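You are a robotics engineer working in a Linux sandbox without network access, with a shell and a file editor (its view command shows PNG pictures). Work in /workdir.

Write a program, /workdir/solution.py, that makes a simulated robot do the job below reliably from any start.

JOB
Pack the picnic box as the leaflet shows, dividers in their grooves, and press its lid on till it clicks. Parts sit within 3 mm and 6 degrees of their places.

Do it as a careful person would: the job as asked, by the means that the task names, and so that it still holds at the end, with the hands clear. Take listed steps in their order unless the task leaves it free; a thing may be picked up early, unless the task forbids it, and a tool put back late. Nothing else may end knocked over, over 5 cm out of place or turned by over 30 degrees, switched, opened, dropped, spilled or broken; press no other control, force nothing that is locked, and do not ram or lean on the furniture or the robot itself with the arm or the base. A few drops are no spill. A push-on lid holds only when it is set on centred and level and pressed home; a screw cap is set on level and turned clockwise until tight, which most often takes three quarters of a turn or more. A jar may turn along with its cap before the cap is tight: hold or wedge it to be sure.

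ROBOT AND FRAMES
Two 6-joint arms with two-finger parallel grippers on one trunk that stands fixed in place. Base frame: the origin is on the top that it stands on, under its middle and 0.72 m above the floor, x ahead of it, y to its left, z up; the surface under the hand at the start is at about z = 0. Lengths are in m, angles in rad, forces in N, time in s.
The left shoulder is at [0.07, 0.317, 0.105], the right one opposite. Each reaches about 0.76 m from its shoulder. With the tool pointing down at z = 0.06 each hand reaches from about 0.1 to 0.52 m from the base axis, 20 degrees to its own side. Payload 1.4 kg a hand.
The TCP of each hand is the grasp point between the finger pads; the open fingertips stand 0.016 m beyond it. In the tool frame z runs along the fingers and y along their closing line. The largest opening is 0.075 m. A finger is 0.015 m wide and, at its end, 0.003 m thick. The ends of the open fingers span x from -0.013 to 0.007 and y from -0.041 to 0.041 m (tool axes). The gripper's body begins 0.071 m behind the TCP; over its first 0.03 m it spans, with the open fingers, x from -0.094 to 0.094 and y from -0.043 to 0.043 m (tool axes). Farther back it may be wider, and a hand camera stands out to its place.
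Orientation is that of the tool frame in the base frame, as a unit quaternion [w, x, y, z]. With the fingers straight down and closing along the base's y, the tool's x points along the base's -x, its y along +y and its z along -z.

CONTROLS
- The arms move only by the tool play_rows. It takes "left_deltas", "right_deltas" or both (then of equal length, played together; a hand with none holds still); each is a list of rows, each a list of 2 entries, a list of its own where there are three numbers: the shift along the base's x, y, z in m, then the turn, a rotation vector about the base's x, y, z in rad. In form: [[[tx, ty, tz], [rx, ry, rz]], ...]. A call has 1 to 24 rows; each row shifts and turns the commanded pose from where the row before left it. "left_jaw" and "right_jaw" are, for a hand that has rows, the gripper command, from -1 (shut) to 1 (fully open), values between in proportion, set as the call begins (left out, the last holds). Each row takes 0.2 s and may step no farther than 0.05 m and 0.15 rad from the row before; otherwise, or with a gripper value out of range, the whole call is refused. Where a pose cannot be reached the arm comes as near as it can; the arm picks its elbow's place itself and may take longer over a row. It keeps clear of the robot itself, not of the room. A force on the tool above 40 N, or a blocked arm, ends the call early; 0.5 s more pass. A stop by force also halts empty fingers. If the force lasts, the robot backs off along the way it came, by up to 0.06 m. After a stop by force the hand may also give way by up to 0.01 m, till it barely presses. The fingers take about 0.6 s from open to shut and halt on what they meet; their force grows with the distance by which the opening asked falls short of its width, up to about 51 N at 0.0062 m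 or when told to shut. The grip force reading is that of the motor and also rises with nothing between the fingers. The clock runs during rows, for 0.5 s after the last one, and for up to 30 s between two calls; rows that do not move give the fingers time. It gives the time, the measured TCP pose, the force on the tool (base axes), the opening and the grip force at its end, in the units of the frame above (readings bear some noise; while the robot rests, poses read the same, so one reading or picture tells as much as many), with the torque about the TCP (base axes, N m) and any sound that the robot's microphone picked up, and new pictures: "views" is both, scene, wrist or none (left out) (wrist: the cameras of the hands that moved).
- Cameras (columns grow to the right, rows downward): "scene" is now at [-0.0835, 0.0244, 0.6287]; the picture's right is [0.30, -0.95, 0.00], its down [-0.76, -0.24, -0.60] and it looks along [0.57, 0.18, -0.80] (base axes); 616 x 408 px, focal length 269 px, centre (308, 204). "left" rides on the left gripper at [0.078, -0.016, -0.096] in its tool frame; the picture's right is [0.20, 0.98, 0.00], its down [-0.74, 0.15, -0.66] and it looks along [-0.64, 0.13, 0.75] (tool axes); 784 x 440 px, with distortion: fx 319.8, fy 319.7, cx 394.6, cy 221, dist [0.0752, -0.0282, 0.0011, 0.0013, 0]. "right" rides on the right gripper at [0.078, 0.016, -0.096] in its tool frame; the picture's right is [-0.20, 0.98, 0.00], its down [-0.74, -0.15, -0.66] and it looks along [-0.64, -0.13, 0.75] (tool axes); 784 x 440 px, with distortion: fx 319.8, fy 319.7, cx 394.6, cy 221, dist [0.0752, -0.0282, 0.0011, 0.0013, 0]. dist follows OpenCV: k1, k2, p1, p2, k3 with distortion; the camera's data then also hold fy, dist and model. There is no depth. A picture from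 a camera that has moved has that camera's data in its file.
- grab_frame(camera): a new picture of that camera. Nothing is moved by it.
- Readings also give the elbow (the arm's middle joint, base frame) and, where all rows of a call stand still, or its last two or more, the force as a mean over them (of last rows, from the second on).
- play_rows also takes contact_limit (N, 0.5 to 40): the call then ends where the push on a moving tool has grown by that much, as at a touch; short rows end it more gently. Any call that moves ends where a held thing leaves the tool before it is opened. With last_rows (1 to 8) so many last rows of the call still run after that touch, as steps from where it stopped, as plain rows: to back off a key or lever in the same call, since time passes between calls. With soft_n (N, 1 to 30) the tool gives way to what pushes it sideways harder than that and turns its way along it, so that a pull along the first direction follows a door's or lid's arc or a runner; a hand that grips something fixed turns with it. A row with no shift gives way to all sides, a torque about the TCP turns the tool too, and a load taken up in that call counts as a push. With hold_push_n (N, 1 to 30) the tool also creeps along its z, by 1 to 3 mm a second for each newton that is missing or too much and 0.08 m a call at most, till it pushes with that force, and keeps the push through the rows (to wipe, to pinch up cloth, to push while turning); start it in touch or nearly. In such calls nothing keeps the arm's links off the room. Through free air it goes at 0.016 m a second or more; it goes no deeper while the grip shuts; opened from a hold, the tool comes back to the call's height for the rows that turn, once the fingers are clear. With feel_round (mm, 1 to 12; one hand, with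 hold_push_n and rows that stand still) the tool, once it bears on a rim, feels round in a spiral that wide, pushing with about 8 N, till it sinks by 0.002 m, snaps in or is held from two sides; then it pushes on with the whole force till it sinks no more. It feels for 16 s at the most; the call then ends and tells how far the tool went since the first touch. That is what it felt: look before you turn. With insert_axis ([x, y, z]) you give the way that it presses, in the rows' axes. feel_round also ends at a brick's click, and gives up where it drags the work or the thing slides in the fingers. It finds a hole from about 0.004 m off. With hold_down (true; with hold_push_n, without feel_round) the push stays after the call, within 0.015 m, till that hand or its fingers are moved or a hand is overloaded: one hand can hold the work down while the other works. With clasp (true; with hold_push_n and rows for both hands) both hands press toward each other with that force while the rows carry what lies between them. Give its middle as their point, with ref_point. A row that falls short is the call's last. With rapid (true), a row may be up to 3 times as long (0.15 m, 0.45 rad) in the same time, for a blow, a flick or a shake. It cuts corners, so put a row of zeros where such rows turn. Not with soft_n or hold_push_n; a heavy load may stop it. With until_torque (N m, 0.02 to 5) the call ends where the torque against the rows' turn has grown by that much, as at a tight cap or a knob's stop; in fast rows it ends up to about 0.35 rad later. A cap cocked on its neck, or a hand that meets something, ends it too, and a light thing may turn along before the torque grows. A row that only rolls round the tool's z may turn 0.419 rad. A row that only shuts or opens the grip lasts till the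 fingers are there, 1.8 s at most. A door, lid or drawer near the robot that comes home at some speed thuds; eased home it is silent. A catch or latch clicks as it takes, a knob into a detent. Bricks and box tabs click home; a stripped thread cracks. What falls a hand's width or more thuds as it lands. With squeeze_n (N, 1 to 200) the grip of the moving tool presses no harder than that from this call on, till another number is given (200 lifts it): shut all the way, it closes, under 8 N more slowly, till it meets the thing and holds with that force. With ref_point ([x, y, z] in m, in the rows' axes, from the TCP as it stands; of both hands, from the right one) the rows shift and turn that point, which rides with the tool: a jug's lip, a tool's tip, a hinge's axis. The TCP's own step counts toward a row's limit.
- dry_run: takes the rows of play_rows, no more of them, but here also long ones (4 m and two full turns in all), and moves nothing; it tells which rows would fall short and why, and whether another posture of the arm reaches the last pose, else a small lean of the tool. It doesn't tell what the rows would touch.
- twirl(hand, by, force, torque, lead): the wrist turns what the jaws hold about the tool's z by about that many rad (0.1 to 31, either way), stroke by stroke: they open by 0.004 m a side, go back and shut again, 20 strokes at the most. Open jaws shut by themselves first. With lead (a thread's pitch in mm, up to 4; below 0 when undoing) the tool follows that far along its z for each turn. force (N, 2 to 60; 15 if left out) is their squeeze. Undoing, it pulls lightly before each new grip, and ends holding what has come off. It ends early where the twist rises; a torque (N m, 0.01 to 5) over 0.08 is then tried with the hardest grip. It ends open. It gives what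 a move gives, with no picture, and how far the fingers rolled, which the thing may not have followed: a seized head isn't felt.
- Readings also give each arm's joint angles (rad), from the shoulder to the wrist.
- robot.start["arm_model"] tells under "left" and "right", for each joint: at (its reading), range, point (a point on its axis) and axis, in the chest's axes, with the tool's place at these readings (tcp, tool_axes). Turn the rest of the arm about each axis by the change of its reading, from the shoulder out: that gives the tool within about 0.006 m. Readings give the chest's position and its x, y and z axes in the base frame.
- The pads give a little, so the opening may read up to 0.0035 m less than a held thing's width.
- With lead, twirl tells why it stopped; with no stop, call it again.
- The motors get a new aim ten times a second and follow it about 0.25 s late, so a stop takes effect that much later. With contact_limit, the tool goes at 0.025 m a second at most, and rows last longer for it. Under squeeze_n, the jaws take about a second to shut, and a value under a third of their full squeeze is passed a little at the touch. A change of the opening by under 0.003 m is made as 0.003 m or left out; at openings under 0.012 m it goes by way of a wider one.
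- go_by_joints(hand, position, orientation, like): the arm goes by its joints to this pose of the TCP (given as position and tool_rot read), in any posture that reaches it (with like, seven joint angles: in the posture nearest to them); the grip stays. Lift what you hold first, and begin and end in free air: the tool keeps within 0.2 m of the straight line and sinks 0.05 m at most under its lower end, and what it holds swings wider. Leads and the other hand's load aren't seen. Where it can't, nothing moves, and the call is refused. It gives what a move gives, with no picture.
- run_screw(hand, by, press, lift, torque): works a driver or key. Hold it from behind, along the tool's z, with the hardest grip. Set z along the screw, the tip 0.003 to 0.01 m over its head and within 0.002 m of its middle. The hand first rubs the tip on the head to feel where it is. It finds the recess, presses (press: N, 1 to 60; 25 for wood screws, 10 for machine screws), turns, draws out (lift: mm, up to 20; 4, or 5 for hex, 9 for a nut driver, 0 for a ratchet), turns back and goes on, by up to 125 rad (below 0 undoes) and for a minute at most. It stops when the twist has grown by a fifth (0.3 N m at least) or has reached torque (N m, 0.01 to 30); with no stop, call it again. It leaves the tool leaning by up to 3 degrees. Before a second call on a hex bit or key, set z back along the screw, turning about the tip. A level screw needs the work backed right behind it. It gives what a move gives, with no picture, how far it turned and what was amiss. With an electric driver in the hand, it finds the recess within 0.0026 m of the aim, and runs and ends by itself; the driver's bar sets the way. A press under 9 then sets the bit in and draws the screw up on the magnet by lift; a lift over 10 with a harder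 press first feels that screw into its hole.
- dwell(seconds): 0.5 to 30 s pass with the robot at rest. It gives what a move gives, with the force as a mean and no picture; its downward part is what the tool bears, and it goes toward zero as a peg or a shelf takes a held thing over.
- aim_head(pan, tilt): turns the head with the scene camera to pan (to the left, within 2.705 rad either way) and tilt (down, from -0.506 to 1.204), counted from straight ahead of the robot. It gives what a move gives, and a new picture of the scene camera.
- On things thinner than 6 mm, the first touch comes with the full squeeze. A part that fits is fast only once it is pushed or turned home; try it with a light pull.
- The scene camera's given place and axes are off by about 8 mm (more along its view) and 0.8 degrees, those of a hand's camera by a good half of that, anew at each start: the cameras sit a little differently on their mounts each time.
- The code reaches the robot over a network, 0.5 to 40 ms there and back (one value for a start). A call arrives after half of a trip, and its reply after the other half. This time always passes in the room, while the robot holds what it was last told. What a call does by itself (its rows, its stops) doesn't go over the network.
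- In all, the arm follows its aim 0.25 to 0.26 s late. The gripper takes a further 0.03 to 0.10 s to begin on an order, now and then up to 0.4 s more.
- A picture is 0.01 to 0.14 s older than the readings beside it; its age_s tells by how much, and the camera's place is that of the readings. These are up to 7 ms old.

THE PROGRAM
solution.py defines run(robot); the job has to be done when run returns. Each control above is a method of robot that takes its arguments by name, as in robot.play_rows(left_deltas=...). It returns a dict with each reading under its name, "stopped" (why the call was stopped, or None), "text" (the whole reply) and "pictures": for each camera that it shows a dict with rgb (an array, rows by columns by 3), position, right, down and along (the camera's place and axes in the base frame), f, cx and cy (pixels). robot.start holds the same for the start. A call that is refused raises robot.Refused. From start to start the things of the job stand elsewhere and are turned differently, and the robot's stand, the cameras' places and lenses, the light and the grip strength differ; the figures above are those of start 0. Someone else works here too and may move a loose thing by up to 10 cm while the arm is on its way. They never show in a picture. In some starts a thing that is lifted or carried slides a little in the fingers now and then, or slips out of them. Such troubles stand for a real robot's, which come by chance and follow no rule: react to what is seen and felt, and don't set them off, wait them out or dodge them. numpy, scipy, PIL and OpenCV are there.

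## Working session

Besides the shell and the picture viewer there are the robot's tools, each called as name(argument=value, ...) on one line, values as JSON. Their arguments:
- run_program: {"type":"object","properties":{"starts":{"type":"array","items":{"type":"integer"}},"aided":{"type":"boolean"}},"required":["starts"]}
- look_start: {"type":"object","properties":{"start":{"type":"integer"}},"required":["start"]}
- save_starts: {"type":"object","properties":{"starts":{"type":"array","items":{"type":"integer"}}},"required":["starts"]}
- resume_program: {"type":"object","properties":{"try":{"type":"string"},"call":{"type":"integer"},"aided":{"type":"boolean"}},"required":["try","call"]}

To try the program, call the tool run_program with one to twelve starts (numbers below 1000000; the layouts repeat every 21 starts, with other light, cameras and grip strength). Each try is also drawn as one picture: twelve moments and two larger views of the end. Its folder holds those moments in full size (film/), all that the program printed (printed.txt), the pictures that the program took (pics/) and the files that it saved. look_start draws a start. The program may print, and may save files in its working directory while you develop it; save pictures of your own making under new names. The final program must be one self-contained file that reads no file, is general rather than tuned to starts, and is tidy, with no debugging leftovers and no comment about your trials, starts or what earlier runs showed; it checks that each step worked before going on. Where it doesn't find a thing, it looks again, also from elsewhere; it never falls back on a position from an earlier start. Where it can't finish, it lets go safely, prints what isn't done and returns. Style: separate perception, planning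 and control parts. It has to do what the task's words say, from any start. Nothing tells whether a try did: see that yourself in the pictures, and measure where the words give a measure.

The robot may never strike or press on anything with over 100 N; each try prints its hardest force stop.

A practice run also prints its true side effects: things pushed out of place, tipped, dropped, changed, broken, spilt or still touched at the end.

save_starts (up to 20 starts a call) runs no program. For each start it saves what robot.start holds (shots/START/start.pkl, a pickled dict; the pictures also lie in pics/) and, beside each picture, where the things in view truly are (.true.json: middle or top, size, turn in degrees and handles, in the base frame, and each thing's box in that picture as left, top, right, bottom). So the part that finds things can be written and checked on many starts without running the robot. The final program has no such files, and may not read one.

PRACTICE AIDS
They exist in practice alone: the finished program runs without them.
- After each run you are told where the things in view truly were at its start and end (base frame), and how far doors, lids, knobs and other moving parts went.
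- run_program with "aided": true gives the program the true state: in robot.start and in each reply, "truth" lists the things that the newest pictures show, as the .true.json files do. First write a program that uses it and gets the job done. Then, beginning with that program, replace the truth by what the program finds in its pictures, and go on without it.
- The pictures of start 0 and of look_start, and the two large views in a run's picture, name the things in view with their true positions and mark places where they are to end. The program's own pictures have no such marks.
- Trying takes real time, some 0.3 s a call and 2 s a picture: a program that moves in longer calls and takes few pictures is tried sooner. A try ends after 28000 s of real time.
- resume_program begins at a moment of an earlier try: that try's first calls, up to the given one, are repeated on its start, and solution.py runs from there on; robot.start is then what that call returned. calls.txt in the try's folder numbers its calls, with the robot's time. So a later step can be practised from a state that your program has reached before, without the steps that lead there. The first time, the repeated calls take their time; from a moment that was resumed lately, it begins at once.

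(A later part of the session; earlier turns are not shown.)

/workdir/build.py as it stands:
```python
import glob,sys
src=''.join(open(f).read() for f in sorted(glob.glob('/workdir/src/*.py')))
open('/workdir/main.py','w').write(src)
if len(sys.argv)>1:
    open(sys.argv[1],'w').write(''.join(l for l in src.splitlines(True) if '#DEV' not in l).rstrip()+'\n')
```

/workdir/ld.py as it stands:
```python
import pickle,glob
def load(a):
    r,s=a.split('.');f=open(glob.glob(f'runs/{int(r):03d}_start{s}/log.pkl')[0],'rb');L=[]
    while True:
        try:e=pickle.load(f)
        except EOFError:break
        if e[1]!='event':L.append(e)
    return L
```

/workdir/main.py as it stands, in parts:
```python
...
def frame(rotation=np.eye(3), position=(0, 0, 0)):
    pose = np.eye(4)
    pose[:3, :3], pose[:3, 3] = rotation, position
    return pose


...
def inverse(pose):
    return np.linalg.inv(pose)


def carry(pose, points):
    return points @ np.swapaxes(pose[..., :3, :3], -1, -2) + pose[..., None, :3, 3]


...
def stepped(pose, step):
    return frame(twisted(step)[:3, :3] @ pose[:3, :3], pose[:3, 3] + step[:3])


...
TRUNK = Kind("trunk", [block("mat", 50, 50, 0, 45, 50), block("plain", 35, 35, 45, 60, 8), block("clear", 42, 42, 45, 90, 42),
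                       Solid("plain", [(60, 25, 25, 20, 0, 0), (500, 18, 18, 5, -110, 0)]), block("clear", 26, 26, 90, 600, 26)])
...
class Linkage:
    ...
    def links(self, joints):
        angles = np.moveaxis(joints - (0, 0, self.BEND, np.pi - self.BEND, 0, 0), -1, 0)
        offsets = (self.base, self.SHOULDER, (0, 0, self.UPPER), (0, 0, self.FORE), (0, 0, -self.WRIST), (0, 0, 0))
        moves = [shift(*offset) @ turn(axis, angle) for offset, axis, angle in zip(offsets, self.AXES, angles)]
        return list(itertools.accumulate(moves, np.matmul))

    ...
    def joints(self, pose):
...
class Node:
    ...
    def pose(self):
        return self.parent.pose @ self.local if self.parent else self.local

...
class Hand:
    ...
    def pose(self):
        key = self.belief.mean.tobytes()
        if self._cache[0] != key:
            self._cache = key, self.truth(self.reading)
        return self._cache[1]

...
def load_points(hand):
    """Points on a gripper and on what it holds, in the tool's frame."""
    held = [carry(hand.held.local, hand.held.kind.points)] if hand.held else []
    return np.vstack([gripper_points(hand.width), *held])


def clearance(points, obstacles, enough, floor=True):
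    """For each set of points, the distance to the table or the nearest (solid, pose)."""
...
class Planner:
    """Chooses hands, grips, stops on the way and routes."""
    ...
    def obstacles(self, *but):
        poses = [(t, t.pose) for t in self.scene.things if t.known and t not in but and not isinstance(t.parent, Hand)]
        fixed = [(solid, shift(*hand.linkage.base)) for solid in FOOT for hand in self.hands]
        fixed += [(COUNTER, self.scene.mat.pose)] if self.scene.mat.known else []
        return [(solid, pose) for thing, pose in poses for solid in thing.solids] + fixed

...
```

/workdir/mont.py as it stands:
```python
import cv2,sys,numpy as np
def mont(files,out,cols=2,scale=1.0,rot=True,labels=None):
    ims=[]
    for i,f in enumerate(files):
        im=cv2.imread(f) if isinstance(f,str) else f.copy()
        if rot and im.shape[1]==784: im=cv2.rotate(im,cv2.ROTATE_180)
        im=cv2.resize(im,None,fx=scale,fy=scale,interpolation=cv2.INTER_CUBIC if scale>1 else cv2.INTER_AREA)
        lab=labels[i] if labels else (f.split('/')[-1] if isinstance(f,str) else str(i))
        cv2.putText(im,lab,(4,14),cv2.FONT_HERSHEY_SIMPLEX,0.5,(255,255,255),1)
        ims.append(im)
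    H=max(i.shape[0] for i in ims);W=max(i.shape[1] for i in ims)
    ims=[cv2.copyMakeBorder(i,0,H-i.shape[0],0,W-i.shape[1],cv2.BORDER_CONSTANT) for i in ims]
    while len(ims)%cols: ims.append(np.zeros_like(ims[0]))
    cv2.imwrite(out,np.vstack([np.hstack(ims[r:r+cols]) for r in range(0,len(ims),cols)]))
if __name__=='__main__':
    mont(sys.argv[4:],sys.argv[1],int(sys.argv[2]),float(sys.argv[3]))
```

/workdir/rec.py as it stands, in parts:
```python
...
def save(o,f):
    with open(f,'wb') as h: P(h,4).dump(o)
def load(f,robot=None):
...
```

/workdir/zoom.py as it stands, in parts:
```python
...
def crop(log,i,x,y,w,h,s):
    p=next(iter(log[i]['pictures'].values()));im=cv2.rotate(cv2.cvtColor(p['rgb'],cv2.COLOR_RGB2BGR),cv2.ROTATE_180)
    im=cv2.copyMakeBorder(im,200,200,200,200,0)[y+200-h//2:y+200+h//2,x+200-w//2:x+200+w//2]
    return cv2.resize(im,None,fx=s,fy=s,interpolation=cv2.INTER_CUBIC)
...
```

```bash
cd /workdir && cat tr.py | head -20; python3 tr.py 40.109 "cup,cake" 360 612 2>&1 | cut -c1-260 | awk '{k=$0; sub(/^[0-9]+/,"",k); if(k!=p)print; p=k}' | cut -c1-230 | tail -32;  sed -n '/DONE green cake/,$p' runs/040_start109/dev.txt | grep -E "pick|DONE|SETB|REVIEW|PACKED|press|HEARD|bring" | cut -c1-150
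```

```text
"""tr.py run name [first last]: truth of things over a run"""
import sys;from rd import rd
last=None;a=[int(x) for x in sys.argv[3:]]+[0,9999][len(sys.argv)-3:]
for n,name,kw,r in rd(sys.argv[1]):
    if name!='event' and 'truth' in r and a[0]<=n<=a[1]:
        s=['%s %s y%d t%d z%s'%(t['name'][:12],[round(x*1e3) for x in t['centre']],t.get('yaw',0),t.get('tilt',0),[round(x*1e3) for x in t.get('foot_top_z',[])]) for t in r['truth'] if any(k in t['name'] for k in sys.argv[2].split(',')) and 'centre' in t]
        if s and s!=last: print(n,*s,sep=' | ');last=s
360 | fluted cup [417, 296, 21] y-57 t0 z[10, 33] | rice cake [418, 296, 34] y-159 t1 z[18, 50] | fluted cup [381, 261, 21] y149 t0 z[10, 33] | rice cake [103, 161, 22] y174 t0 z[6, 37]
362 | fluted cup [417, 296, 21] y-57 t0 z[10, 33] | rice cake [417, 295, 32] y-159 t1 z[16, 48] | fluted cup [381, 261, 21] y149 t0 z[10, 33] | rice cake [103, 161, 22] y174 t0 z[6, 37]
364 | fluted cup [417, 296, 21] y-57 t0 z[10, 33] | rice cake [418, 295, 30] y-159 t0 z[14, 45] | fluted cup [381, 261, 21] y149 t0 z[10, 33] | rice cake [103, 161, 22] y174 t0 z[6, 37]
370 | fluted cup [417, 296, 21] y-57 t0 z[10, 33] | fluted cup [381, 261, 21] y149 t0 z[10, 33] | rice cake [103, 161, 22] y174 t0 z[6, 37]
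378 | fluted cup [417, 296, 21] y-57 t0 z[10, 33] | fluted cup [381, 261, 21] y149 t0 z[10, 33] | rice cake [104, 159, 88] y173 t1 z[73, 104]
380 | fluted cup [417, 296, 21] y-57 t0 z[10, 33] | fluted cup [381, 261, 21] y149 t0 z[10, 33] | rice cake [380, 266, 90] y-143 t4 z[73, 106]
381 | fluted cup [417, 296, 21] y-57 t0 z[10, 33] | rice cake [418, 295, 30] y-159 t0 z[14, 45] | fluted cup [381, 261, 21] y149 t0 z[10, 33] | rice cake [380, 266, 90] y-143 t4 z[73, 106]
382 | fluted cup [417, 296, 21] y-57 t0 z[10, 33] | rice cake [418, 295, 30] y-159 t0 z[14, 45] | fluted cup [381, 261, 21] y149 t0 z[10, 33] | rice cake [380, 263, 71] y-143 t4 z[54, 88]
384 | fluted cup [417, 296, 21] y-57 t0 z[10, 33] | rice cake [418, 295, 30] y-159 t0 z[14, 45] | fluted cup [381, 261, 21] y149 t0 z[10, 33] | rice cake [380, 263, 36] y-144 t4 z[19, 53]
386 | fluted cup [417, 296, 21] y-57 t0 z[10, 33] | rice cake [418, 295, 29] y-159 t0 z[14, 45] | fluted cup [381, 261, 21] y149 t0 z[10, 33] | rice cake [380, 261, 30] y-143 t0 z[14, 45]
397 | fluted cup [417, 296, 21] y-57 t0 z[10, 33] | rice cake [418, 295, 29] y-159 t0 z[14, 45] | fluted cup [381, 261, 21] y149 t0 z[10, 33] | rice cake [380, 261, 29] y-143 t0 z[14, 45]
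399 | fluted cup [417, 296, 21] y-57 t0 z[10, 33] | rice cake [418, 295, 29] y-159 t0 z[14, 45] | fluted cup [381, 261, 21] y149 t0 z[10, 33] | rice cake [380, 261, 30] y-143 t0 z[14, 45]
407 | fluted cup [417, 296, 21] y-57 t0 z[10, 33] | rice cake [418, 295, 29] y-159 t0 z[14, 45] | fluted cup [381, 261, 21] y149 t0 z[10, 33] | rice cake [380, 261, 29] y-143 t0 z[14, 45]
408 | fluted cup [417, 296, 21] y-57 t0 z[10, 33] | fluted cup [381, 261, 21] y149 t0 z[10, 33] | rice cake [380, 261, 29] y-143 t0 z[14, 45]
413 | fluted cup [417, 296, 21] y-57 t0 z[10, 33] | rice cake [418, 295, 29] y-159 t0 z[14, 45] | fluted cup [381, 261, 21] y149 t0 z[10, 33] | rice cake [380, 261, 29] y-143 t0 z[14, 45]
441 | fluted cup [417, 296, 21] y-57 t0 z[10, 33] | fluted cup [381, 261, 21] y149 t0 z[10, 33] | rice cake [380, 261, 29] y-143 t0 z[14, 45]
481 | fluted cup [407, 318, 21] y-42 t0 z[10, 33] | fluted cup [380, 266, 21] y150 t0 z[10, 33] | rice cake [379, 266, 29] y-142 t0 z[14, 45]
482 | fluted cup [407, 318, 21] y-42 t0 z[10, 33] | rice cake [407, 320, 33] y-39 t46 z[8, 58] | fluted cup [380, 266, 21] y150 t0 z[10, 33] | rice cake [379, 266, 29] y-142 t0 z[14, 45]
509 | fluted cup [407, 318, 21] y-42 t0 z[10, 33] | rice cake [407, 320, 33] y-38 t46 z[8, 58] | fluted cup [380, 266, 21] y150 t0 z[10, 33] | rice cake [379, 266, 29] y-142 t0 z[14, 45]
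578 | fluted cup [407, 318, 21] y-42 t0 z[10, 33] | rice cake [407, 320, 33] y-38 t47 z[8, 58] | fluted cup [380, 266, 21] y150 t0 z[10, 33] | rice cake [379, 266, 29] y-142 t0 z[14, 45]
607 | fluted cup [407, 318, 21] y-42 t0 z[10, 33] | rice cake [408, 320, 33] y-38 t47 z[8, 58] | fluted cup [380, 266, 21] y150 t0 z[10, 33] | rice cake [379, 266, 30] y-142 t0 z[14, 45]
608 | fluted cup [407, 318, 21] y-42 t0 z[10, 33] | rice cake [407, 320, 33] y-38 t47 z[8, 58] | fluted cup [380, 266, 21] y150 t0 z[10, 33] | rice cake [379, 266, 29] y-142 t0 z[14, 45]
 388  524.3  1304 DONE green cake 0.20 [ 0.  -0.6  0.  -0.4 -0.   0. ]
 388  524.3  1304 PACKED green cake 0.20
 388  524.3  1304 pick omelette left [0.6 6.2] [251.7 180.1  20.3] tilt 15 True
 400  537.8  1330 bring room 7.609166138417901
 413  556.0  1381 DONE omelette 0.18 [ 0.2  0.4 -0.  -0.5 -0.   1. ]
 413  556.0  1381 PACKED omelette 0.18
 413  556.0  1382 pick omelette right [1.7 8.3] [329.6 -16.9  19.8] tilt 17 False
 430  581.5  1429 bring room 10.0
 437  590.8  1454 DONE omelette inf [213.5 -28.   -3.8  -0.4   0.4  30.4]
 437  590.8  1454 pick omelette left [ 0.4 10. ] [157.7  90.   20.5] tilt 0 True
 450  610.7  1490 bring room 5.938452688536141
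 465  628.1  1540 DONE omelette 0.15 [ 0.2  0.1  0.  -0.6  0.1  0.7]
 465  628.1  1540 PACKED omelette 0.15
 465  628.1  1542 pick bottle left [6.6 0.5] [145.7  -8.6   9.9] tilt 35 False
 480  648.0  1585 bring room 8.316500720326191
 489  667.5  1642 DONE bottle inf [-228.8  -95.2   -5.8    0.6   -0.2   -0. ]
 489  667.5  1643 pick bottle left [ 0.3 10. ] [382.7 450.7  25.4] tilt 10 True
 500  682.8  1676 bring room 4.225623211110911
 511  696.4  1716 DONE bottle 0.12 [ 0.3  0.2  0.  -0.2 -0.  -0. ]
 511  696.4  1716 PACKED bottle 0.12
 517  706.2  1738 REVIEW 0.20 0.10 0.12 0.43 0.38 0.12 inf? 0.26 0.20? 0.36 0.34 0.20 0.10
 554  743.0  1825 PACKED blue cup 5.96
 560  752.2  1842 PACKED pink cake 0.20
 560  752.2  1842 pick lid left [6.4 3.4] [681.8 521.   30.7] tilt 63 False
 575  769.9  1884 bring room 3.9417711487886935
 582  779.0  1908 DONE lid inf [-252.2  -74.6  -20.5   -0.    -0.1  -61.3]
 582  779.0  1908 pick lid left [0.9 4.6] [488.1 496.2  30.5] tilt 20 True
 593  791.8  1937 bring room 4.244063365801979
 605  810.6  1991    press 3 [ 1.2 -0.5  9.7]
 606  811.7  1995 HEARD snap
 606  811.7  1995    press 5 [ 0.7  0.  10. ]
 610  814.7  2005 DONE lid 0.17 [-0.1  0.2  0.3 -0.1 -0.1 -0.2]
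```

```bash
cd /workdir && python3 tr.py 40.109 "picnic box,bottle" 436 484 2>&1 | cut -c1-200; awk '$1>=463 && $1<=482' runs/040_start109/dev.txt | cut -c1-170
```

```text
436 | sauce bottle [145, -15, 10] y130 t90 z[-4, 25] | picnic box [390, 233, 19] y-135 t0 z[6, 32]
478 | sauce bottle [150, -10, 10] y145 t90 z[-3, 24] | picnic box [390, 233, 19] y-135 t0 z[6, 32]
479 | sauce bottle [151, -11, 80] y145 t90 z[66, 93] | picnic box [390, 233, 19] y-135 t0 z[6, 32]
480 | sauce bottle [151, -11, 79] y145 t90 z[65, 93] | picnic box [390, 233, 19] y-135 t0 z[6, 32]
481 | sauce bottle [401, 434, 78] y-153 t11 z[56, 100] | picnic box [389, 238, 19] y-134 t0 z[6, 32]
483 | sauce bottle [407, 431, 26] y-154 t2 z[6, 46] | picnic box [389, 238, 19] y-134 t0 z[6, 32]
 464  628.1  1537    slide [ 0.2  0.2 -1.3  2.1  1.3 -2.5] [-1.3  1.8 -0.6]
 465  628.1  1540   look left 0.4s mat 1.00/182 | box 0.95/299 | long divider 1.00/56 | short divider 0.91/98 | omelette 0.95/37
 465  628.1  1540 DONE omelette 0.15 [ 0.2  0.1  0.  -0.6  0.1  0.7]
 465  628.1  1540 ===  omelette
 465  628.1  1540 PACKED omelette 0.15
 465  628.1  1540 ===  bottle
 465  628.1  1542 pick bottle left [6.6 0.5] [145.7  -8.6   9.9] tilt 35 False
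 467  633.6  1548    travel [ 1.   2.  -0.9  4.4 -5.3 -5. ]
 468  633.6  1551   look left 0.2s mat 1.00/179 | bottle 0.94/50 | trunk 0.81/118
 470  638.4  1559    slide [ 0.5  0.2  0.1  1.9  0.1 -1.1] [ 0.2 -0.3 -0.3]
 471  638.4  1561   look left 0.2s mat 1.00/203 | bottle 0.96/47 | trunk 0.88/82
 471  638.4  1561    miss [ -1.7  -0.7   0.7 -15.  -11.3  -4. ]
 472  640.6  1565    slide [ 0.8  0.3  2.6  1.4 -7.6 -3.9] [-1.4 -4.6  3.1]
 473  640.6  1567   look left 0.2s mat 1.00/166 | bottle 0.90/82 | trunk 0.82/73
 473  640.6  1567    miss [ 0.9  0.7 -2.6 -4.5  4.6 10.6]
 474  642.4  1569    slide [ 0.1 -0.6  2.6 -3.8 -9.5 -8.3] [-2.1 -0.1  4. ]
 475  642.4  1571   look left 0.2s mat 1.00/202 | bottle 0.89/80 | trunk 0.81/72
 475  642.4  1571    miss [-0.2  0.5 -2.7 -0.9  5.4  7.2]
 476  644.2  1574    slide [ 0.5 -0.   2.8 -0.8 -8.9 -4.7] [-3.8 -5.6  7.5]
 477  644.2  1576   look left 0.3s mat 1.00/201 | bottle 0.89/80 | trunk 0.85/72
 477  644.2  1576    miss [-0.3  0.2 -2.9  1.3  9.2  4.8]
 478  645.8  1580  holds 20.0 20.6 [6.0]
 479  648.0  1584    slide [ 0.7 -1.3  0.4  0.7  2.4  3.1] [ 0.1 -1.5  0.2]
 480  648.0  1585 bring room 8.316500720326191
 481  653.0  1596    travel [  2.4  -1.3   2.7   3.1 -13.5 -12.2]
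 482  653.0  1599   look left 1.4s mat 0.96/169 | box 0.86/193 | long divider 0.92/59 | short divider 0.47/19 | WIDE | bottle 0.90/69 | lid 0.75/215
```

```bash
cd /workdir && tail -62 runs/040_start125/dev.txt | head -44 | cut -c1-170; sed -n '/green cake/,$p' runs/040_start118/dev.txt | grep -n "" | sed -n '/=  green cake/,$p' | head -50 | cut -c1-250
```

```text
 216  284.9   795    slide [-2.  -0.7 -4.1 -6.4 10.  -3. ] [ 2.   1.5 -1.9]
 216  284.9   795 ===  lid
 217  286.0   797  holds 15.100000000000001 16.0 [35.0]
 218  286.0   797 bring room 8.098334114997545
 219  288.7   801    travel [-0.8  0.5 -0.6 -1.3 -5.8 10. ]
 220  288.7   804   look left 0.3s mat 0.97/129 | lid 0.87/389
 221  291.7   808    slide [ 0.8 -0.2  0.8 -1.3 -2.2 -0.1] [2.7 0.7 1.2]
 222  291.7   810   look left 0.3s mat 0.87/113 | lid 0.78/389
 222  291.7   810    miss [-0.5 -0.3  0.4  1.5  0.7  0.1]
 224  294.7   813    slide [ 2.4  0.4  1.2  3.8 -5.3  0.2] [-1.4  0.6 -2. ]
 225  294.7   815   look left 0.3s fingers 0.93/194 | mat 0.97/89 | lid 0.81/250
 225  294.7   815 DONE lid inf [-341.8   29.3  -19.8   -0.5   -0.    -0.4]
 225  294.7   815 ===  roll
 227  297.5   818    travel [ -0.4   0.7   0.7  -6.6   1.8 -11.1]
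 228  297.5   820   look left 0.3s fingers 0.87/194 | mat 0.95/103 | lid 0.68/66 | roll found 1.55 0.99/81
 228  297.5   821 pick roll left [4.9 5.5] [593.2 691.   15.5] tilt 47 False
 230  300.5   825    travel [-1.6  0.2 -3.7 -3.   7.5 -6.2]
 231  300.5   827   look left 0.2s fingers 0.81/187 | mat 0.94/52 | roll 1.00/83
 233  303.9   834    slide [ 0.3 -0.3 -1.4  2.2  0.8  0.8] [-2.9 -2.4  0.1]
 234  303.9   836   look left 0.1s mat 0.97/107 | roll 0.99/110
 234  303.9   836    miss [-1.4  0.8  2.2  0.8 -2.2 -4.9]
 235  306.2   838    slide [-0.7 -0.6 -2.1 -2.6  1.8 -0.2] [ 3.   1.1 -0.4]
 236  306.2   840   look left 0.2s mat 0.98/164 | WIDE | roll 0.95/81
 236  306.2   840    miss [  0.3   0.2   2.1  14.2 -13.5   8.5]
 237  308.0   842    slide [ 0.9 -0.2  0.8  0.5 -1.8 -2. ] [0.5 0.8 0.4]
 238  308.0   844   look left 0.1s mat 0.97/156 | roll 0.93/82
 238  308.0   844    miss [-0.8  0.5 -0.8 -2.7  2.6 -9.8]
 239  309.7   846  nip 10.4 1 1.5 0.8
 241  312.5   851    slide [ 0.4 -1.6 -0.5 -3.6 -0.1 -2.2] [4.  3.3 0.3]
 242  312.5   852 bring room 9.947051596198538
 244  320.8   863    travel [ 0.8  2.4 -2.6  3.2 -1.7  9.1]
 245  320.8   866   look left 0.8s mat 0.82/60 | WIDE | box 0.86/132 | long divider 0.76/25 | WIDE | roll 0.81/52 | pink cake 1.00/51 | green cake 0.81/42 | bottle 0.97/5
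 246  324.0   870 STOP stopped in row 8 (left hand): the force on the tool passed its limit at 59 N (the readings are from after the stop); the commanded pose is now the 
 246  324.0   870 SETBACK stopped in row 8 (left hand): the force on the tool passed its limit at 59 N (the readings are from after the stop); the commanded pose is now t
 246  324.0   870 ===  roll
 249  326.6   873  holds 34.2 35.7 [0.4, 0.5, 0.8]
 250  328.8   877    slide [-1.  -0.4  1.3 -4.6  3.2 -8. ] [-0.3  0.  -0.5]
 250  328.8   877 SETBACK there is no free spot for it
 250  328.8   877 ===  roll
 253  331.6   882  holds 34.2 35.7 [1.0, 0.4, 0.1]
 254  331.6   885   look left 0.9s mat 0.74/27 | box 0.89/144 | long divider 1.00/28 | roll 0.74/53 | green cake 0.88/49 | bottle 1.00/21
 254  331.6   885 SETBACK there is no free spot for it
 254  331.6   885 ===  roll
 257  335.5   890  holds 34.2 35.7 [0.9, 0.4, 0.5]
381: 303  398.7   959 ===  green cake
382: 303  398.7   969 pick green cake left [10.1  0.9] [128.1 247.7  14.1] tilt 37 False
383: 304  398.7   977 BARRED left hand would fall short: row 9 (row 9: the arm would meet the robot's body; short by 0.033 m and 0.0 rad; no clear posture reac
384: 304  398.7   988 pick green cake right [10.1  2.3] [128.1 247.7  14.1] tilt 45 False
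385: 305  398.7   995 BARRED right hand would fall short: row 8, 9 (row 8: the arm would meet the other arm; short by 0.022 m and 0.052 rad; no clear posture r
386: 305  398.7  1005 pick green cake right [12.5  0.8] [128.1 247.7  14.1] tilt 46 False
387: 306  398.7  1015 BARRED right hand would fall short: row 9 (row 9: the arm would meet the robot's body; short by 0.046 m and 0.0 rad; no clear posture rea
388: 306  398.7  1017 SETBACK no grip reaches it
389: 306  398.7  1017 ===  green cake
390: 307  398.7  1018 BARRED left hand would fall short: row 8 (row 8: the arm would meet the robot's body; short by 0.031 m and 0.14 rad; no clear posture rea
391: 310  431.2  1027    travel [ 0.5 -1.7 -3.1 -0.1  2.5  2.5]
392: 311  431.2  1032   look right 2.0s fingers 0.88/165 | REGAIN 0.81! 0.08/79 | mat 0.87/100 | box 0.67/289 | long divider 0.58/59 | short divider 0.71/72 | green cake found 0.83/42
393: 311  431.2  1034 pick green cake left [3.9 8.5] [133.8 250.   14.8] tilt 33 False
394: 312  436.1  1038    slide [ 0.2  2.3 -0.3  4.3  4.3 -1.5] [-0.5 -2.1 -1.4]
395: 314  442.5  1045    travel [-1.5 -2.8 -2.7  5.3 15.4 -9.4]
396: 316  446.3  1050    travel [-1.4 -1.4  0.7  4.   4.3  9.8]
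397: 317  446.3  1052   look left 0.4s mat 0.98/195 | WIDE | green cake 0.79/38 | bottle 0.94/16
398: 319  456.4  1072    slide [-0.3  0.7 -0.5  1.8  7.5 -0.2] [-1.2  0.8 -0.1]
399: 320  456.4  1074   look left 0.2s mat 0.97/185 | green cake 0.77/53
400: 320  456.4  1074    miss [ -0.7  -0.4   1.    4.4 -16.9 -43.5]
401: 321  457.8  1076 STOP None [('left hand out of reach, approached as far as the arm can', "row 3 (row 3: the arm would meet the robot's body; short by 0.003 m and 0.017 rad)")]
402: 321  457.8  1076 SETBACK the arm does not reach there
403: 321  457.8  1076 ===  green cake
404: 322  458.5  1076 STOP None [('left hand out of reach, approached as far as the arm can', "row 1 (row 1: the arm would meet the robot's body; short by 0.006 m and 0.017 rad)")]
405: 322  458.5  1076 SETBACK the arm does not reach there
406: 322  458.5  1076 ===  green cake
407: 323  459.2  1077 STOP None [('left hand out of reach, approached as far as the arm can', "row 1 (row 1: the arm would meet the robot's body; short by 0.007 m and 0.017 rad)")]
408: 323  459.2  1077 SETBACK the arm does not reach there
409: 323  459.2  1077 ===  green cake
410: 324  459.9  1078 STOP None [('left hand out of reach, approached as far as the arm can', "row 1 (row 1: the arm would meet the robot's body; short by 0.007 m and 0.017 rad)")]
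411: 324  459.9  1078 SETBACK the arm does not reach there
412: 324  459.9  1078 ===  green cake
413: 325  460.6  1079 STOP None [('left hand out of reach, approached as far as the arm can', "row 1 (row 1: the arm would meet the robot's body; short by 0.007 m and 0.017 rad)")]
414: 325  460.6  1079 SETBACK the arm does not reach there
415: 325  460.6  1079 ===  green cake
416: 326  461.4  1080 STOP None [('left hand out of reach, approached as far as the arm can', "row 1 (row 1: the arm would meet the robot's body; short by 0.006 m and 0.017 rad)")]
417: 326  461.4  1080 SETBACK the arm does not reach there
418: 326  461.4  1080 ===  green cake
419: 327  462.1  1081 STOP None [('left hand out of reach, approached as far as the arm can', "row 1 (row 1: the arm would meet the robot's body; short by 0.007 m and 0.017 rad)")]
420: 327  462.1  1081 SETBACK the arm does not reach there
421: 327  462.1  1081 ===  green cake
422: 328  462.9  1082 STOP None [('left hand out of reach, approached as far as the arm can', "row 1 (row 1: the arm would meet the robot's body; short by 0.007 m and 0.017 rad)")]
423: 328  462.9  1082 SETBACK the arm does not reach there
424: 328  462.9  1082 ===  green cake
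425: 328  462.9  1082 end
```

```bash
cd /workdir && cat > a.py <<'EOF'
import rec,glob,numpy as np
from main import *
from ld import *
def st(run,a,b):
    for n,nm,kw,q in load(run):
        if a<=n<=b and nm=='play_rows':
            h='left' if 'left_deltas' in kw else 'right'
            print(n,h,len(kw[h+'_deltas']),np.round(q[h+'_position'],3).tolist(),np.round(q[h+'_joint angles'],2).tolist(),q[h+'_wrist_force'],'other',np.round(q[('right' if h=='left' else 'left')+'_position'],2).tolist())
st('40.125',241,250);st('40.109',479,484);st('40.118',314,322)
for f in sorted(glob.glob('runs/040_start125/snap/cp024[0-9].pkl'))[:1]:
    pk=rec.load(f);print(f,pk.move.spot[:3,3]*1e3,pk.scene.hands['left'].pose[:3,2],pk.scene.hands['left'].pose[:3,0])
EOF
python3 a.py; ls runs/040_start125/film | head -20; ls runs/040_start125/pics | grep -E "^24[0-9]|^25[0-5]" | grep png
```

```text
241 left 8 [0.578, 0.686, 0.098] [-0.63, 0.85, 0.0, 1.01, 0.3, 1.56, -0.13] [4.0, 3.3, 0.3] other [0.27, -0.36, 0.27]
243 left 24 [0.36, 0.07, 0.117] [0.82, 0.11, 0.0, 1.82, 0.76, 2.13, 0.78] [1.9, -0.5, -0.5] other [0.27, -0.36, 0.27]
244 left 11 [0.13, 0.1, 0.098] [1.78, -0.4, 0.0, 2.38, 1.04, 2.52, 1.38] [0.7, -1.1, 0.1] other [0.27, -0.36, 0.27]
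246 left 12 [0.124, 0.105, 0.054] [1.95, -0.13, 0.0, 2.49, 1.05, 2.7, 1.75] [-0.9, 0.6, 3.4] other [0.27, -0.36, 0.27]
247 left 3 [0.124, 0.105, 0.054] [1.95, -0.13, 0.0, 2.49, 1.05, 2.7, 1.75] [-0.7, 0.4, -0.6] other [0.27, -0.36, 0.27]
248 left 1 [0.124, 0.105, 0.054] [1.95, -0.13, 0.0, 2.49, 1.05, 2.7, 1.75] [-0.8, 0.3, -0.3] other [0.27, -0.36, 0.27]
249 left 1 [0.124, 0.105, 0.054] [1.95, -0.13, 0.0, 2.49, 1.05, 2.7, 1.75] [-0.5, -0.2, -0.6] other [0.27, -0.36, 0.27]
250 left 8 [0.125, 0.106, 0.123] [1.94, -0.27, 0.0, 2.3, 1.36, 2.7, 1.73] [-0.3, 0.0, -0.5] other [0.27, -0.36, 0.27]
479 left 8 [0.13, -0.03, 0.093] [1.64, 0.63, 0.0, 1.31, 1.5, 2.06, -0.39] [0.1, -1.5, 0.2] other [0.26, -0.37, 0.27]
481 left 22 [0.388, 0.445, 0.095] [-0.68, -0.04, 0.0, 2.17, 0.42, 0.79, -0.87] [1.0, 0.7, 0.7] other [0.26, -0.37, 0.27]
483 left 11 [0.397, 0.442, 0.044] [-0.58, 0.08, 0.0, 2.19, 0.34, 0.97, -0.88] [-0.2, 1.2, 1.0] other [0.26, -0.37, 0.27]
314 right 3 [0.272, -0.35, 0.283] [-0.26, -0.58, 0.0, 1.73, 1.19, 1.54, 0.04] [0.5, 0.5, 0.5] other [0.42, 0.31, 0.08]
316 left 16 [0.14, 0.252, 0.084] [0.51, 0.07, 0.0, 2.19, 1.48, 1.56, 0.03] [0.3, 0.1, -0.1] other [0.27, -0.35, 0.28]
319 left 8 [0.131, 0.247, 0.053] [0.69, 0.19, 0.0, 2.26, 1.36, 1.61, 0.04] [-1.2, 0.8, -0.1] other [0.27, -0.35, 0.28]
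321 left 8 [0.129, 0.249, 0.034] [0.72, 0.22, 0.0, 2.31, 1.27, 1.62, 0.04] [0.8, -0.4, -0.4] other [0.27, -0.35, 0.28]
322 left 6 [0.128, 0.25, 0.034] [0.72, 0.22, 0.0, 2.31, 1.27, 1.63, 0.04] [0.3, 0.4, 0.3] other [0.27, -0.35, 0.28]
runs/040_start125/snap/cp0246.pkl [143.5 103.1   6. ] [ 0.9 -0.2 -0.4] [-0.4  0.2 -0.9]
00_0s.png
01_22s.png
02_45s.png
03_67s.png
04_86s.png
05_113s.png
06_136s.png
07_171s.png
08_202s.png
09_239s.png
10_299s.png
11_350s.png
241_left.png
243_left.png
245_left.png
253_left.png
255_left.png
```

View /workdir/runs/040_start125/film.png

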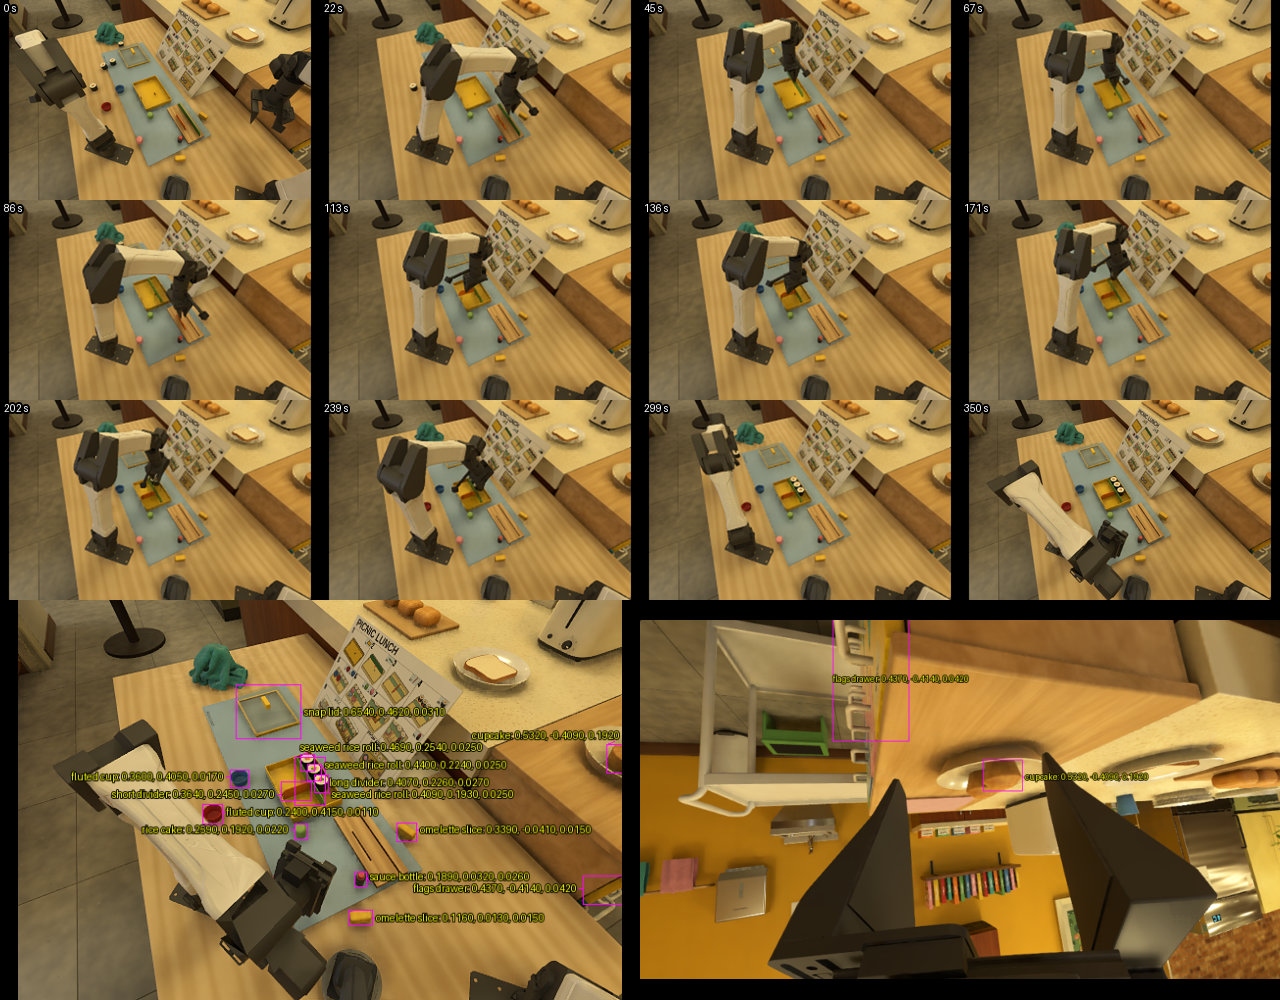

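```bash
cd /workdir && grep -n "def close" -A17 src/f_control.py && cat > a.py <<'EOF'
import rec,glob,numpy as np
from main import *
from ld import *
pk=rec.load('runs/040_start125/snap/cp0246.pkl');h=pk.scene.hands['left']
for i,l in enumerate(h.linkage.links(h.joints)): print(i,(l[:3,3]*1e3).round(),l[:3,2].round(2))
print('tool',h.reading[:3,3]*1e3,h.pose[:3,3]*1e3,h.joints, h.linkage.base)
for i,l in enumerate(h.linkage.links(h.joints)): print(i,'in tool',((inverse(h.reading)@l)[:3,3]*1e3).round())
print([ (s.paint,(s.low*1e3).round(),(s.high*1e3).round()) for s in TRUNK.solids])
EOF
python3 build.py; python3 a.py
```

```text
176:    def close(self, width, squeeze):
177-        """Shut the fingers on something of a width, with a force or else till it is slightly dented; tells if they hold it."""
178-        if squeeze:     # a hard grip stops short, so that it does not fling a thing that it slides off
179-            self.play(still=1, opening=max(width - 16 * MM, 0) * (squeeze > 20), squeeze_n=squeeze)
180-            return self.holds(width)
181-        start, force = max(self.hand.width, width + RUN_UPS[0]), 1
182-        for tries_left in range(3, -1, -1):
183-            self.work_jaws(shift(z=0.2 * MM) @ self.command, self.command, opening=0, squeeze_n=force)
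184-            dent = width - self.hand.width
185-            log(" nip", "%.1f" % ((start - width) * 1e3), force, "%.1f" % (dent * 1e3), self.hand.grip)  #DEV
186-            if dent > 1.5 * MM or not tries_left:
187-                break
188-            force = min(self.hand.grip + 0.6, 3) if dent < 0 and self.hand.grip > 1.3 else 1
189-            self.work_jaws(opening=start, squeeze_n=200)
190-        self.work_jaws(opening=self.hand.width + 0.2 * MM, squeeze_n=200)     # left shut, they would creep on
191-        return 1.5 * MM < dent < width / 3 or self.holds(width)
192-
193-    def holds(self, width):
--
224:    def closed(self):
225-        return any(arm.snapped for arm in self.arms.values())
226-
227-    def run(self):
228-        self.scene.observe("scene", self.robot.start["pictures"]["scene"])
229-        self.finish()
230-
231-    def finish(self):
232-        while (thing := self.upcoming()) and self.attempts[thing] < self.ATTEMPTS:
233-            checkpoint(self, thing)  #DEV
234-            self.attempts[thing] += 1
235-            try:
236-                self.advance(thing)
237-            except (Setback, ValueError) as setback:
238-                log("ERROR", __import__("traceback").format_exc()) if isinstance(setback, ValueError) else 0  #DEV
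239-                print("Setback with the %s: %s" % (thing.kind.name, setback))
240-                log("SETBACK", setback)  #DEV
241-        self.withdraw()
0 [ 60. 300.   0.] [0. 0. 1.]
1 [ 53. 281. 105.] [0.1 0.1 1. ]
2 [ 65. 313. 367.] [-0.3 -0.8 -0.5]
3 [-13. 113. 234.] [-0.1 -0.2  1. ]
4 [ -6. 132. 162.] [-0.9  0.2  0.4]
5 [ -6. 132. 162.] [-0.9  0.2  0.4]
tool [124.5 105.4  53.6] [131.2 109.   49.4] [-1.9 -0.1  2.5  1.1  1.1  1.7] [0.1 0.3 0. ]
0 in tool [115. 160. -78.]
1 in tool [  19.  152. -123.]
2 in tool [-215.  215. -228.]
3 in tool [-110.  -12. -198.]
4 in tool [ -45.    0. -166.]
5 in tool [ -45.    0. -166.]
[('mat', array([-50., -50.,   0.]), array([50., 50., 45.])), ('plain', array([-35., -35.,  45.]), array([35., 35., 60.])), ('clear', array([-42., -42.,  45.]), array([42., 42., 90.])), ('plain', array([-128.,  -25.,   60.]), array([ 25.,  25., 500.])), ('clear', array([-26., -26.,  90.]), array([ 26.,  26., 600.]))]
```

```bash
cd /workdir && python3 - <<'EOF'
from PIL import Image
a=Image.open('runs/040_start125/film/11_350s.png');print(a.size)
w,h=a.size
b=a.crop((int(w*.05),int(h*.3),int(w*.75),h)).resize((int(w*.7*2),int(h*.7*2)),Image.BICUBIC);b.save('v/a.png')
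EOF
```

```text
(640, 400)
```

View /workdir/v/a.png

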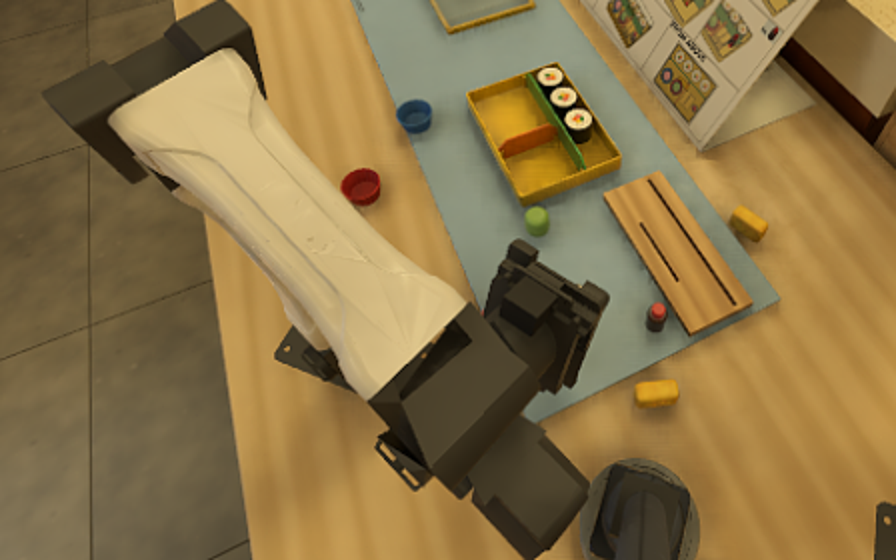

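```bash
cd /workdir && python3 tr.py 40.125 "roll" 239 246 | cut -c1-70; cat > a.py <<'EOF'
import rec,glob,numpy as np
from main import *
from ld import *
L={n:(nm,kw,q) for n,nm,kw,q in load('40.109') if nm!='event'}
sc,name,data,truth=rec.load('runs/040_start109/snap/0482l.pkl');pl=Planner(sc);h=sc.hands['left']
q=L[479][2];w,*xyz=q['left_tool_rot'];p=frame(Rotation.from_quat([*xyz,w]).as_matrix(),q['left_position']);p0=p
true=h.truth(p)@inverse(p);cloud=load_points(h);obs=pl.obstacles()
for r in L[481][1]['left_deltas']:
    p=stepped(p,np.ravel(r));t=h.truth(p);pts=carry(t,cloud);pts2=carry(true@p,cloud)
    k=pts[:,2].argmin();j=h.linkage.joints(p);lk=h.linkage.links(j)
    print((t[:3,3]*1e3).round(),'low %.0f vs %.0f'%(pts[k,2]*1e3,pts2[:,2].min()*1e3),(cloud[k]*1e3).round(),'room %.0f'%(clearance(pts,obs,.05)*1e3),j.round(2),'wrist',(lk[4][:3,3]*1e3).round(),t[:3,2].round(1))
EOF
python3 a.py | cut -c1-200
```

```text
239 | seaweed rice [585, 692, 15] y56 t0 z[0, 30] | seaweed rice [409,
241 | seaweed rice [584, 690, 82] y56 t0 z[66, 97] | seaweed rice [409
242 | seaweed rice [584, 690, 81] y56 t0 z[66, 97] | seaweed rice [409
243 | seaweed rice [365, 71, 102] y31 t15 z[82, 122] | seaweed rice [4
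244 | seaweed rice [137, 100, 83] y5 t1 z[68, 99] | seaweed rice [409,
246 | seaweed rice [135, 104, 41] y6 t11 z[22, 59] | seaweed rice [409
[173.   1.  91.] low 68 vs 69 [ 4. -2. 30.] room 50 [-1.5  0.6  1.3  1.5  0.4 -0.4] wrist [  80. -102.  222.] [ 0.4  0.3 -0.9]
[199.  14.  91.] low 66 vs 69 [ 4. -2. 30.] room 48 [-1.4  0.6  1.3  1.4  0.4 -0.4] wrist [125. -93. 230.] [ 0.3  0.3 -0.9]
[224.  28.  91.] low 65 vs 69 [ 4. -2. 30.] room 47 [-1.3  0.5  1.4  1.4  0.3 -0.5] wrist [169. -78. 236.] [ 0.2  0.3 -0.9]
[247.  44.  91.] low 63 vs 69 [ 4. -2. 30.] room 45 [-1.2  0.5  1.4  1.4  0.2 -0.5] wrist [209. -59. 242.] [ 0.1  0.3 -1. ]
[269.  61.  90.] low 62 vs 69 [ 4. -2. 30.] room 44 [-1.1  0.5  1.4  1.3  0.2 -0.5] wrist [247. -35. 247.] [ 0.1  0.2 -1. ]
[290.  79.  89.] low 60 vs 69 [ 4.  0. 30.] room 42 [-0.9  0.4  1.5  1.3  0.1 -0.5] wrist [282.  -7. 251.] [ 0.   0.1 -1. ]
[310.  99.  87.] low 58 vs 69 [ 4.  0. 30.] room 40 [-0.8  0.4  1.5  1.2  0.  -0.6] wrist [312.  25. 253.] [ 0.   0.1 -1. ]
[328. 120.  85.] low 55 vs 69 [ 4.  0. 30.] room 37 [-0.7  0.4  1.6  1.2 -0.  -0.6] wrist [338.  59. 255.] [-0. -0. -1.]
[344. 142.  83.] low 53 vs 69 [ 4.  0. 30.] room 21 [-0.6  0.3  1.6  1.1 -0.1 -0.6] wrist [359.  96. 255.] [-0.  -0.1 -1. ]
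[359. 166.  81.] low 51 vs 69 [ 6.  0. 30.] room 10 [-0.5  0.3  1.6  1.1 -0.1 -0.6] wrist [375. 134. 254.] [ 0.  -0.2 -1. ]
[372. 192.  78.] low 48 vs 69 [ 6.  0. 30.] room 8 [-0.4  0.2  1.7  1.  -0.2 -0.7] wrist [387. 174. 252.] [ 0.1 -0.2 -1. ]
[383. 218.  75.] low 45 vs 69 [ 6.  2. 29.] room 5 [-0.2  0.2  1.8  0.9 -0.3 -0.7] wrist [393. 214. 248.] [ 0.1 -0.3 -0.9]
[392. 246.  72.] low 42 vs 69 [ 6.  2. 29.] room -1 [-0.1  0.2  1.8  0.8 -0.3 -0.7] wrist [395. 254. 244.] [ 0.2 -0.4 -0.9]
[399. 275.  68.] low 39 vs 69 [ 6.  2. 29.] room 9 [-0.   0.2  1.9  0.8 -0.4 -0.7] wrist [392. 293. 238.] [ 0.3 -0.4 -0.9]
[402. 305.  66.] low 37 vs 70 [ 6.  2. 29.] room -5 [ 0.1  0.1  1.9  0.7 -0.5 -0.8] wrist [384. 330. 232.] [ 0.3 -0.4 -0.8]
[403. 335.  70.] low 42 vs 78 [ 6.  2. 29.] room -2 [ 0.2  0.1  2.   0.6 -0.5 -0.8] wrist [372. 366. 232.] [ 0.4 -0.4 -0.8]
[400. 366.  74.] low 48 vs 87 [ 6.  4. 29.] room 16 [ 0.3  0.1  2.   0.6 -0.6 -0.8] wrist [356. 399. 232.] [ 0.5 -0.4 -0.8]
[394. 396.  79.] low 54 vs 96 [ 6.  4. 29.] room 30 [ 0.4  0.   2.1  0.5 -0.7 -0.8] wrist [336. 430. 232.] [ 0.6 -0.4 -0.7]
[385. 426.  85.] low 61 vs 106 [ 6.  4. 29.] room 50 [ 0.6 -0.   2.1  0.5 -0.7 -0.8] wrist [314. 457. 232.] [ 0.7 -0.4 -0.6]
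[373. 455.  91.] low 69 vs 115 [11.  9. 23.] room 50 [ 0.7 -0.   2.2  0.4 -0.8 -0.9] wrist [288. 481. 231.] [ 0.7 -0.3 -0.6]
[373. 455.  91.] low 69 vs 115 [11.  9. 23.] room 50 [ 0.7 -0.   2.2  0.4 -0.8 -0.9] wrist [288. 481. 231.] [ 0.7 -0.3 -0.6]
[373. 455.  91.] low 69 vs 115 [11.  9. 23.] room 50 [ 0.7 -0.   2.2  0.4 -0.8 -0.9] wrist [288. 481. 231.] [ 0.7 -0.3 -0.6]
```

```bash
cd /workdir && python3 rv.py 40.125 2 400 260 238 245 2>&1 | tail -3
```

```text
(no output)
```

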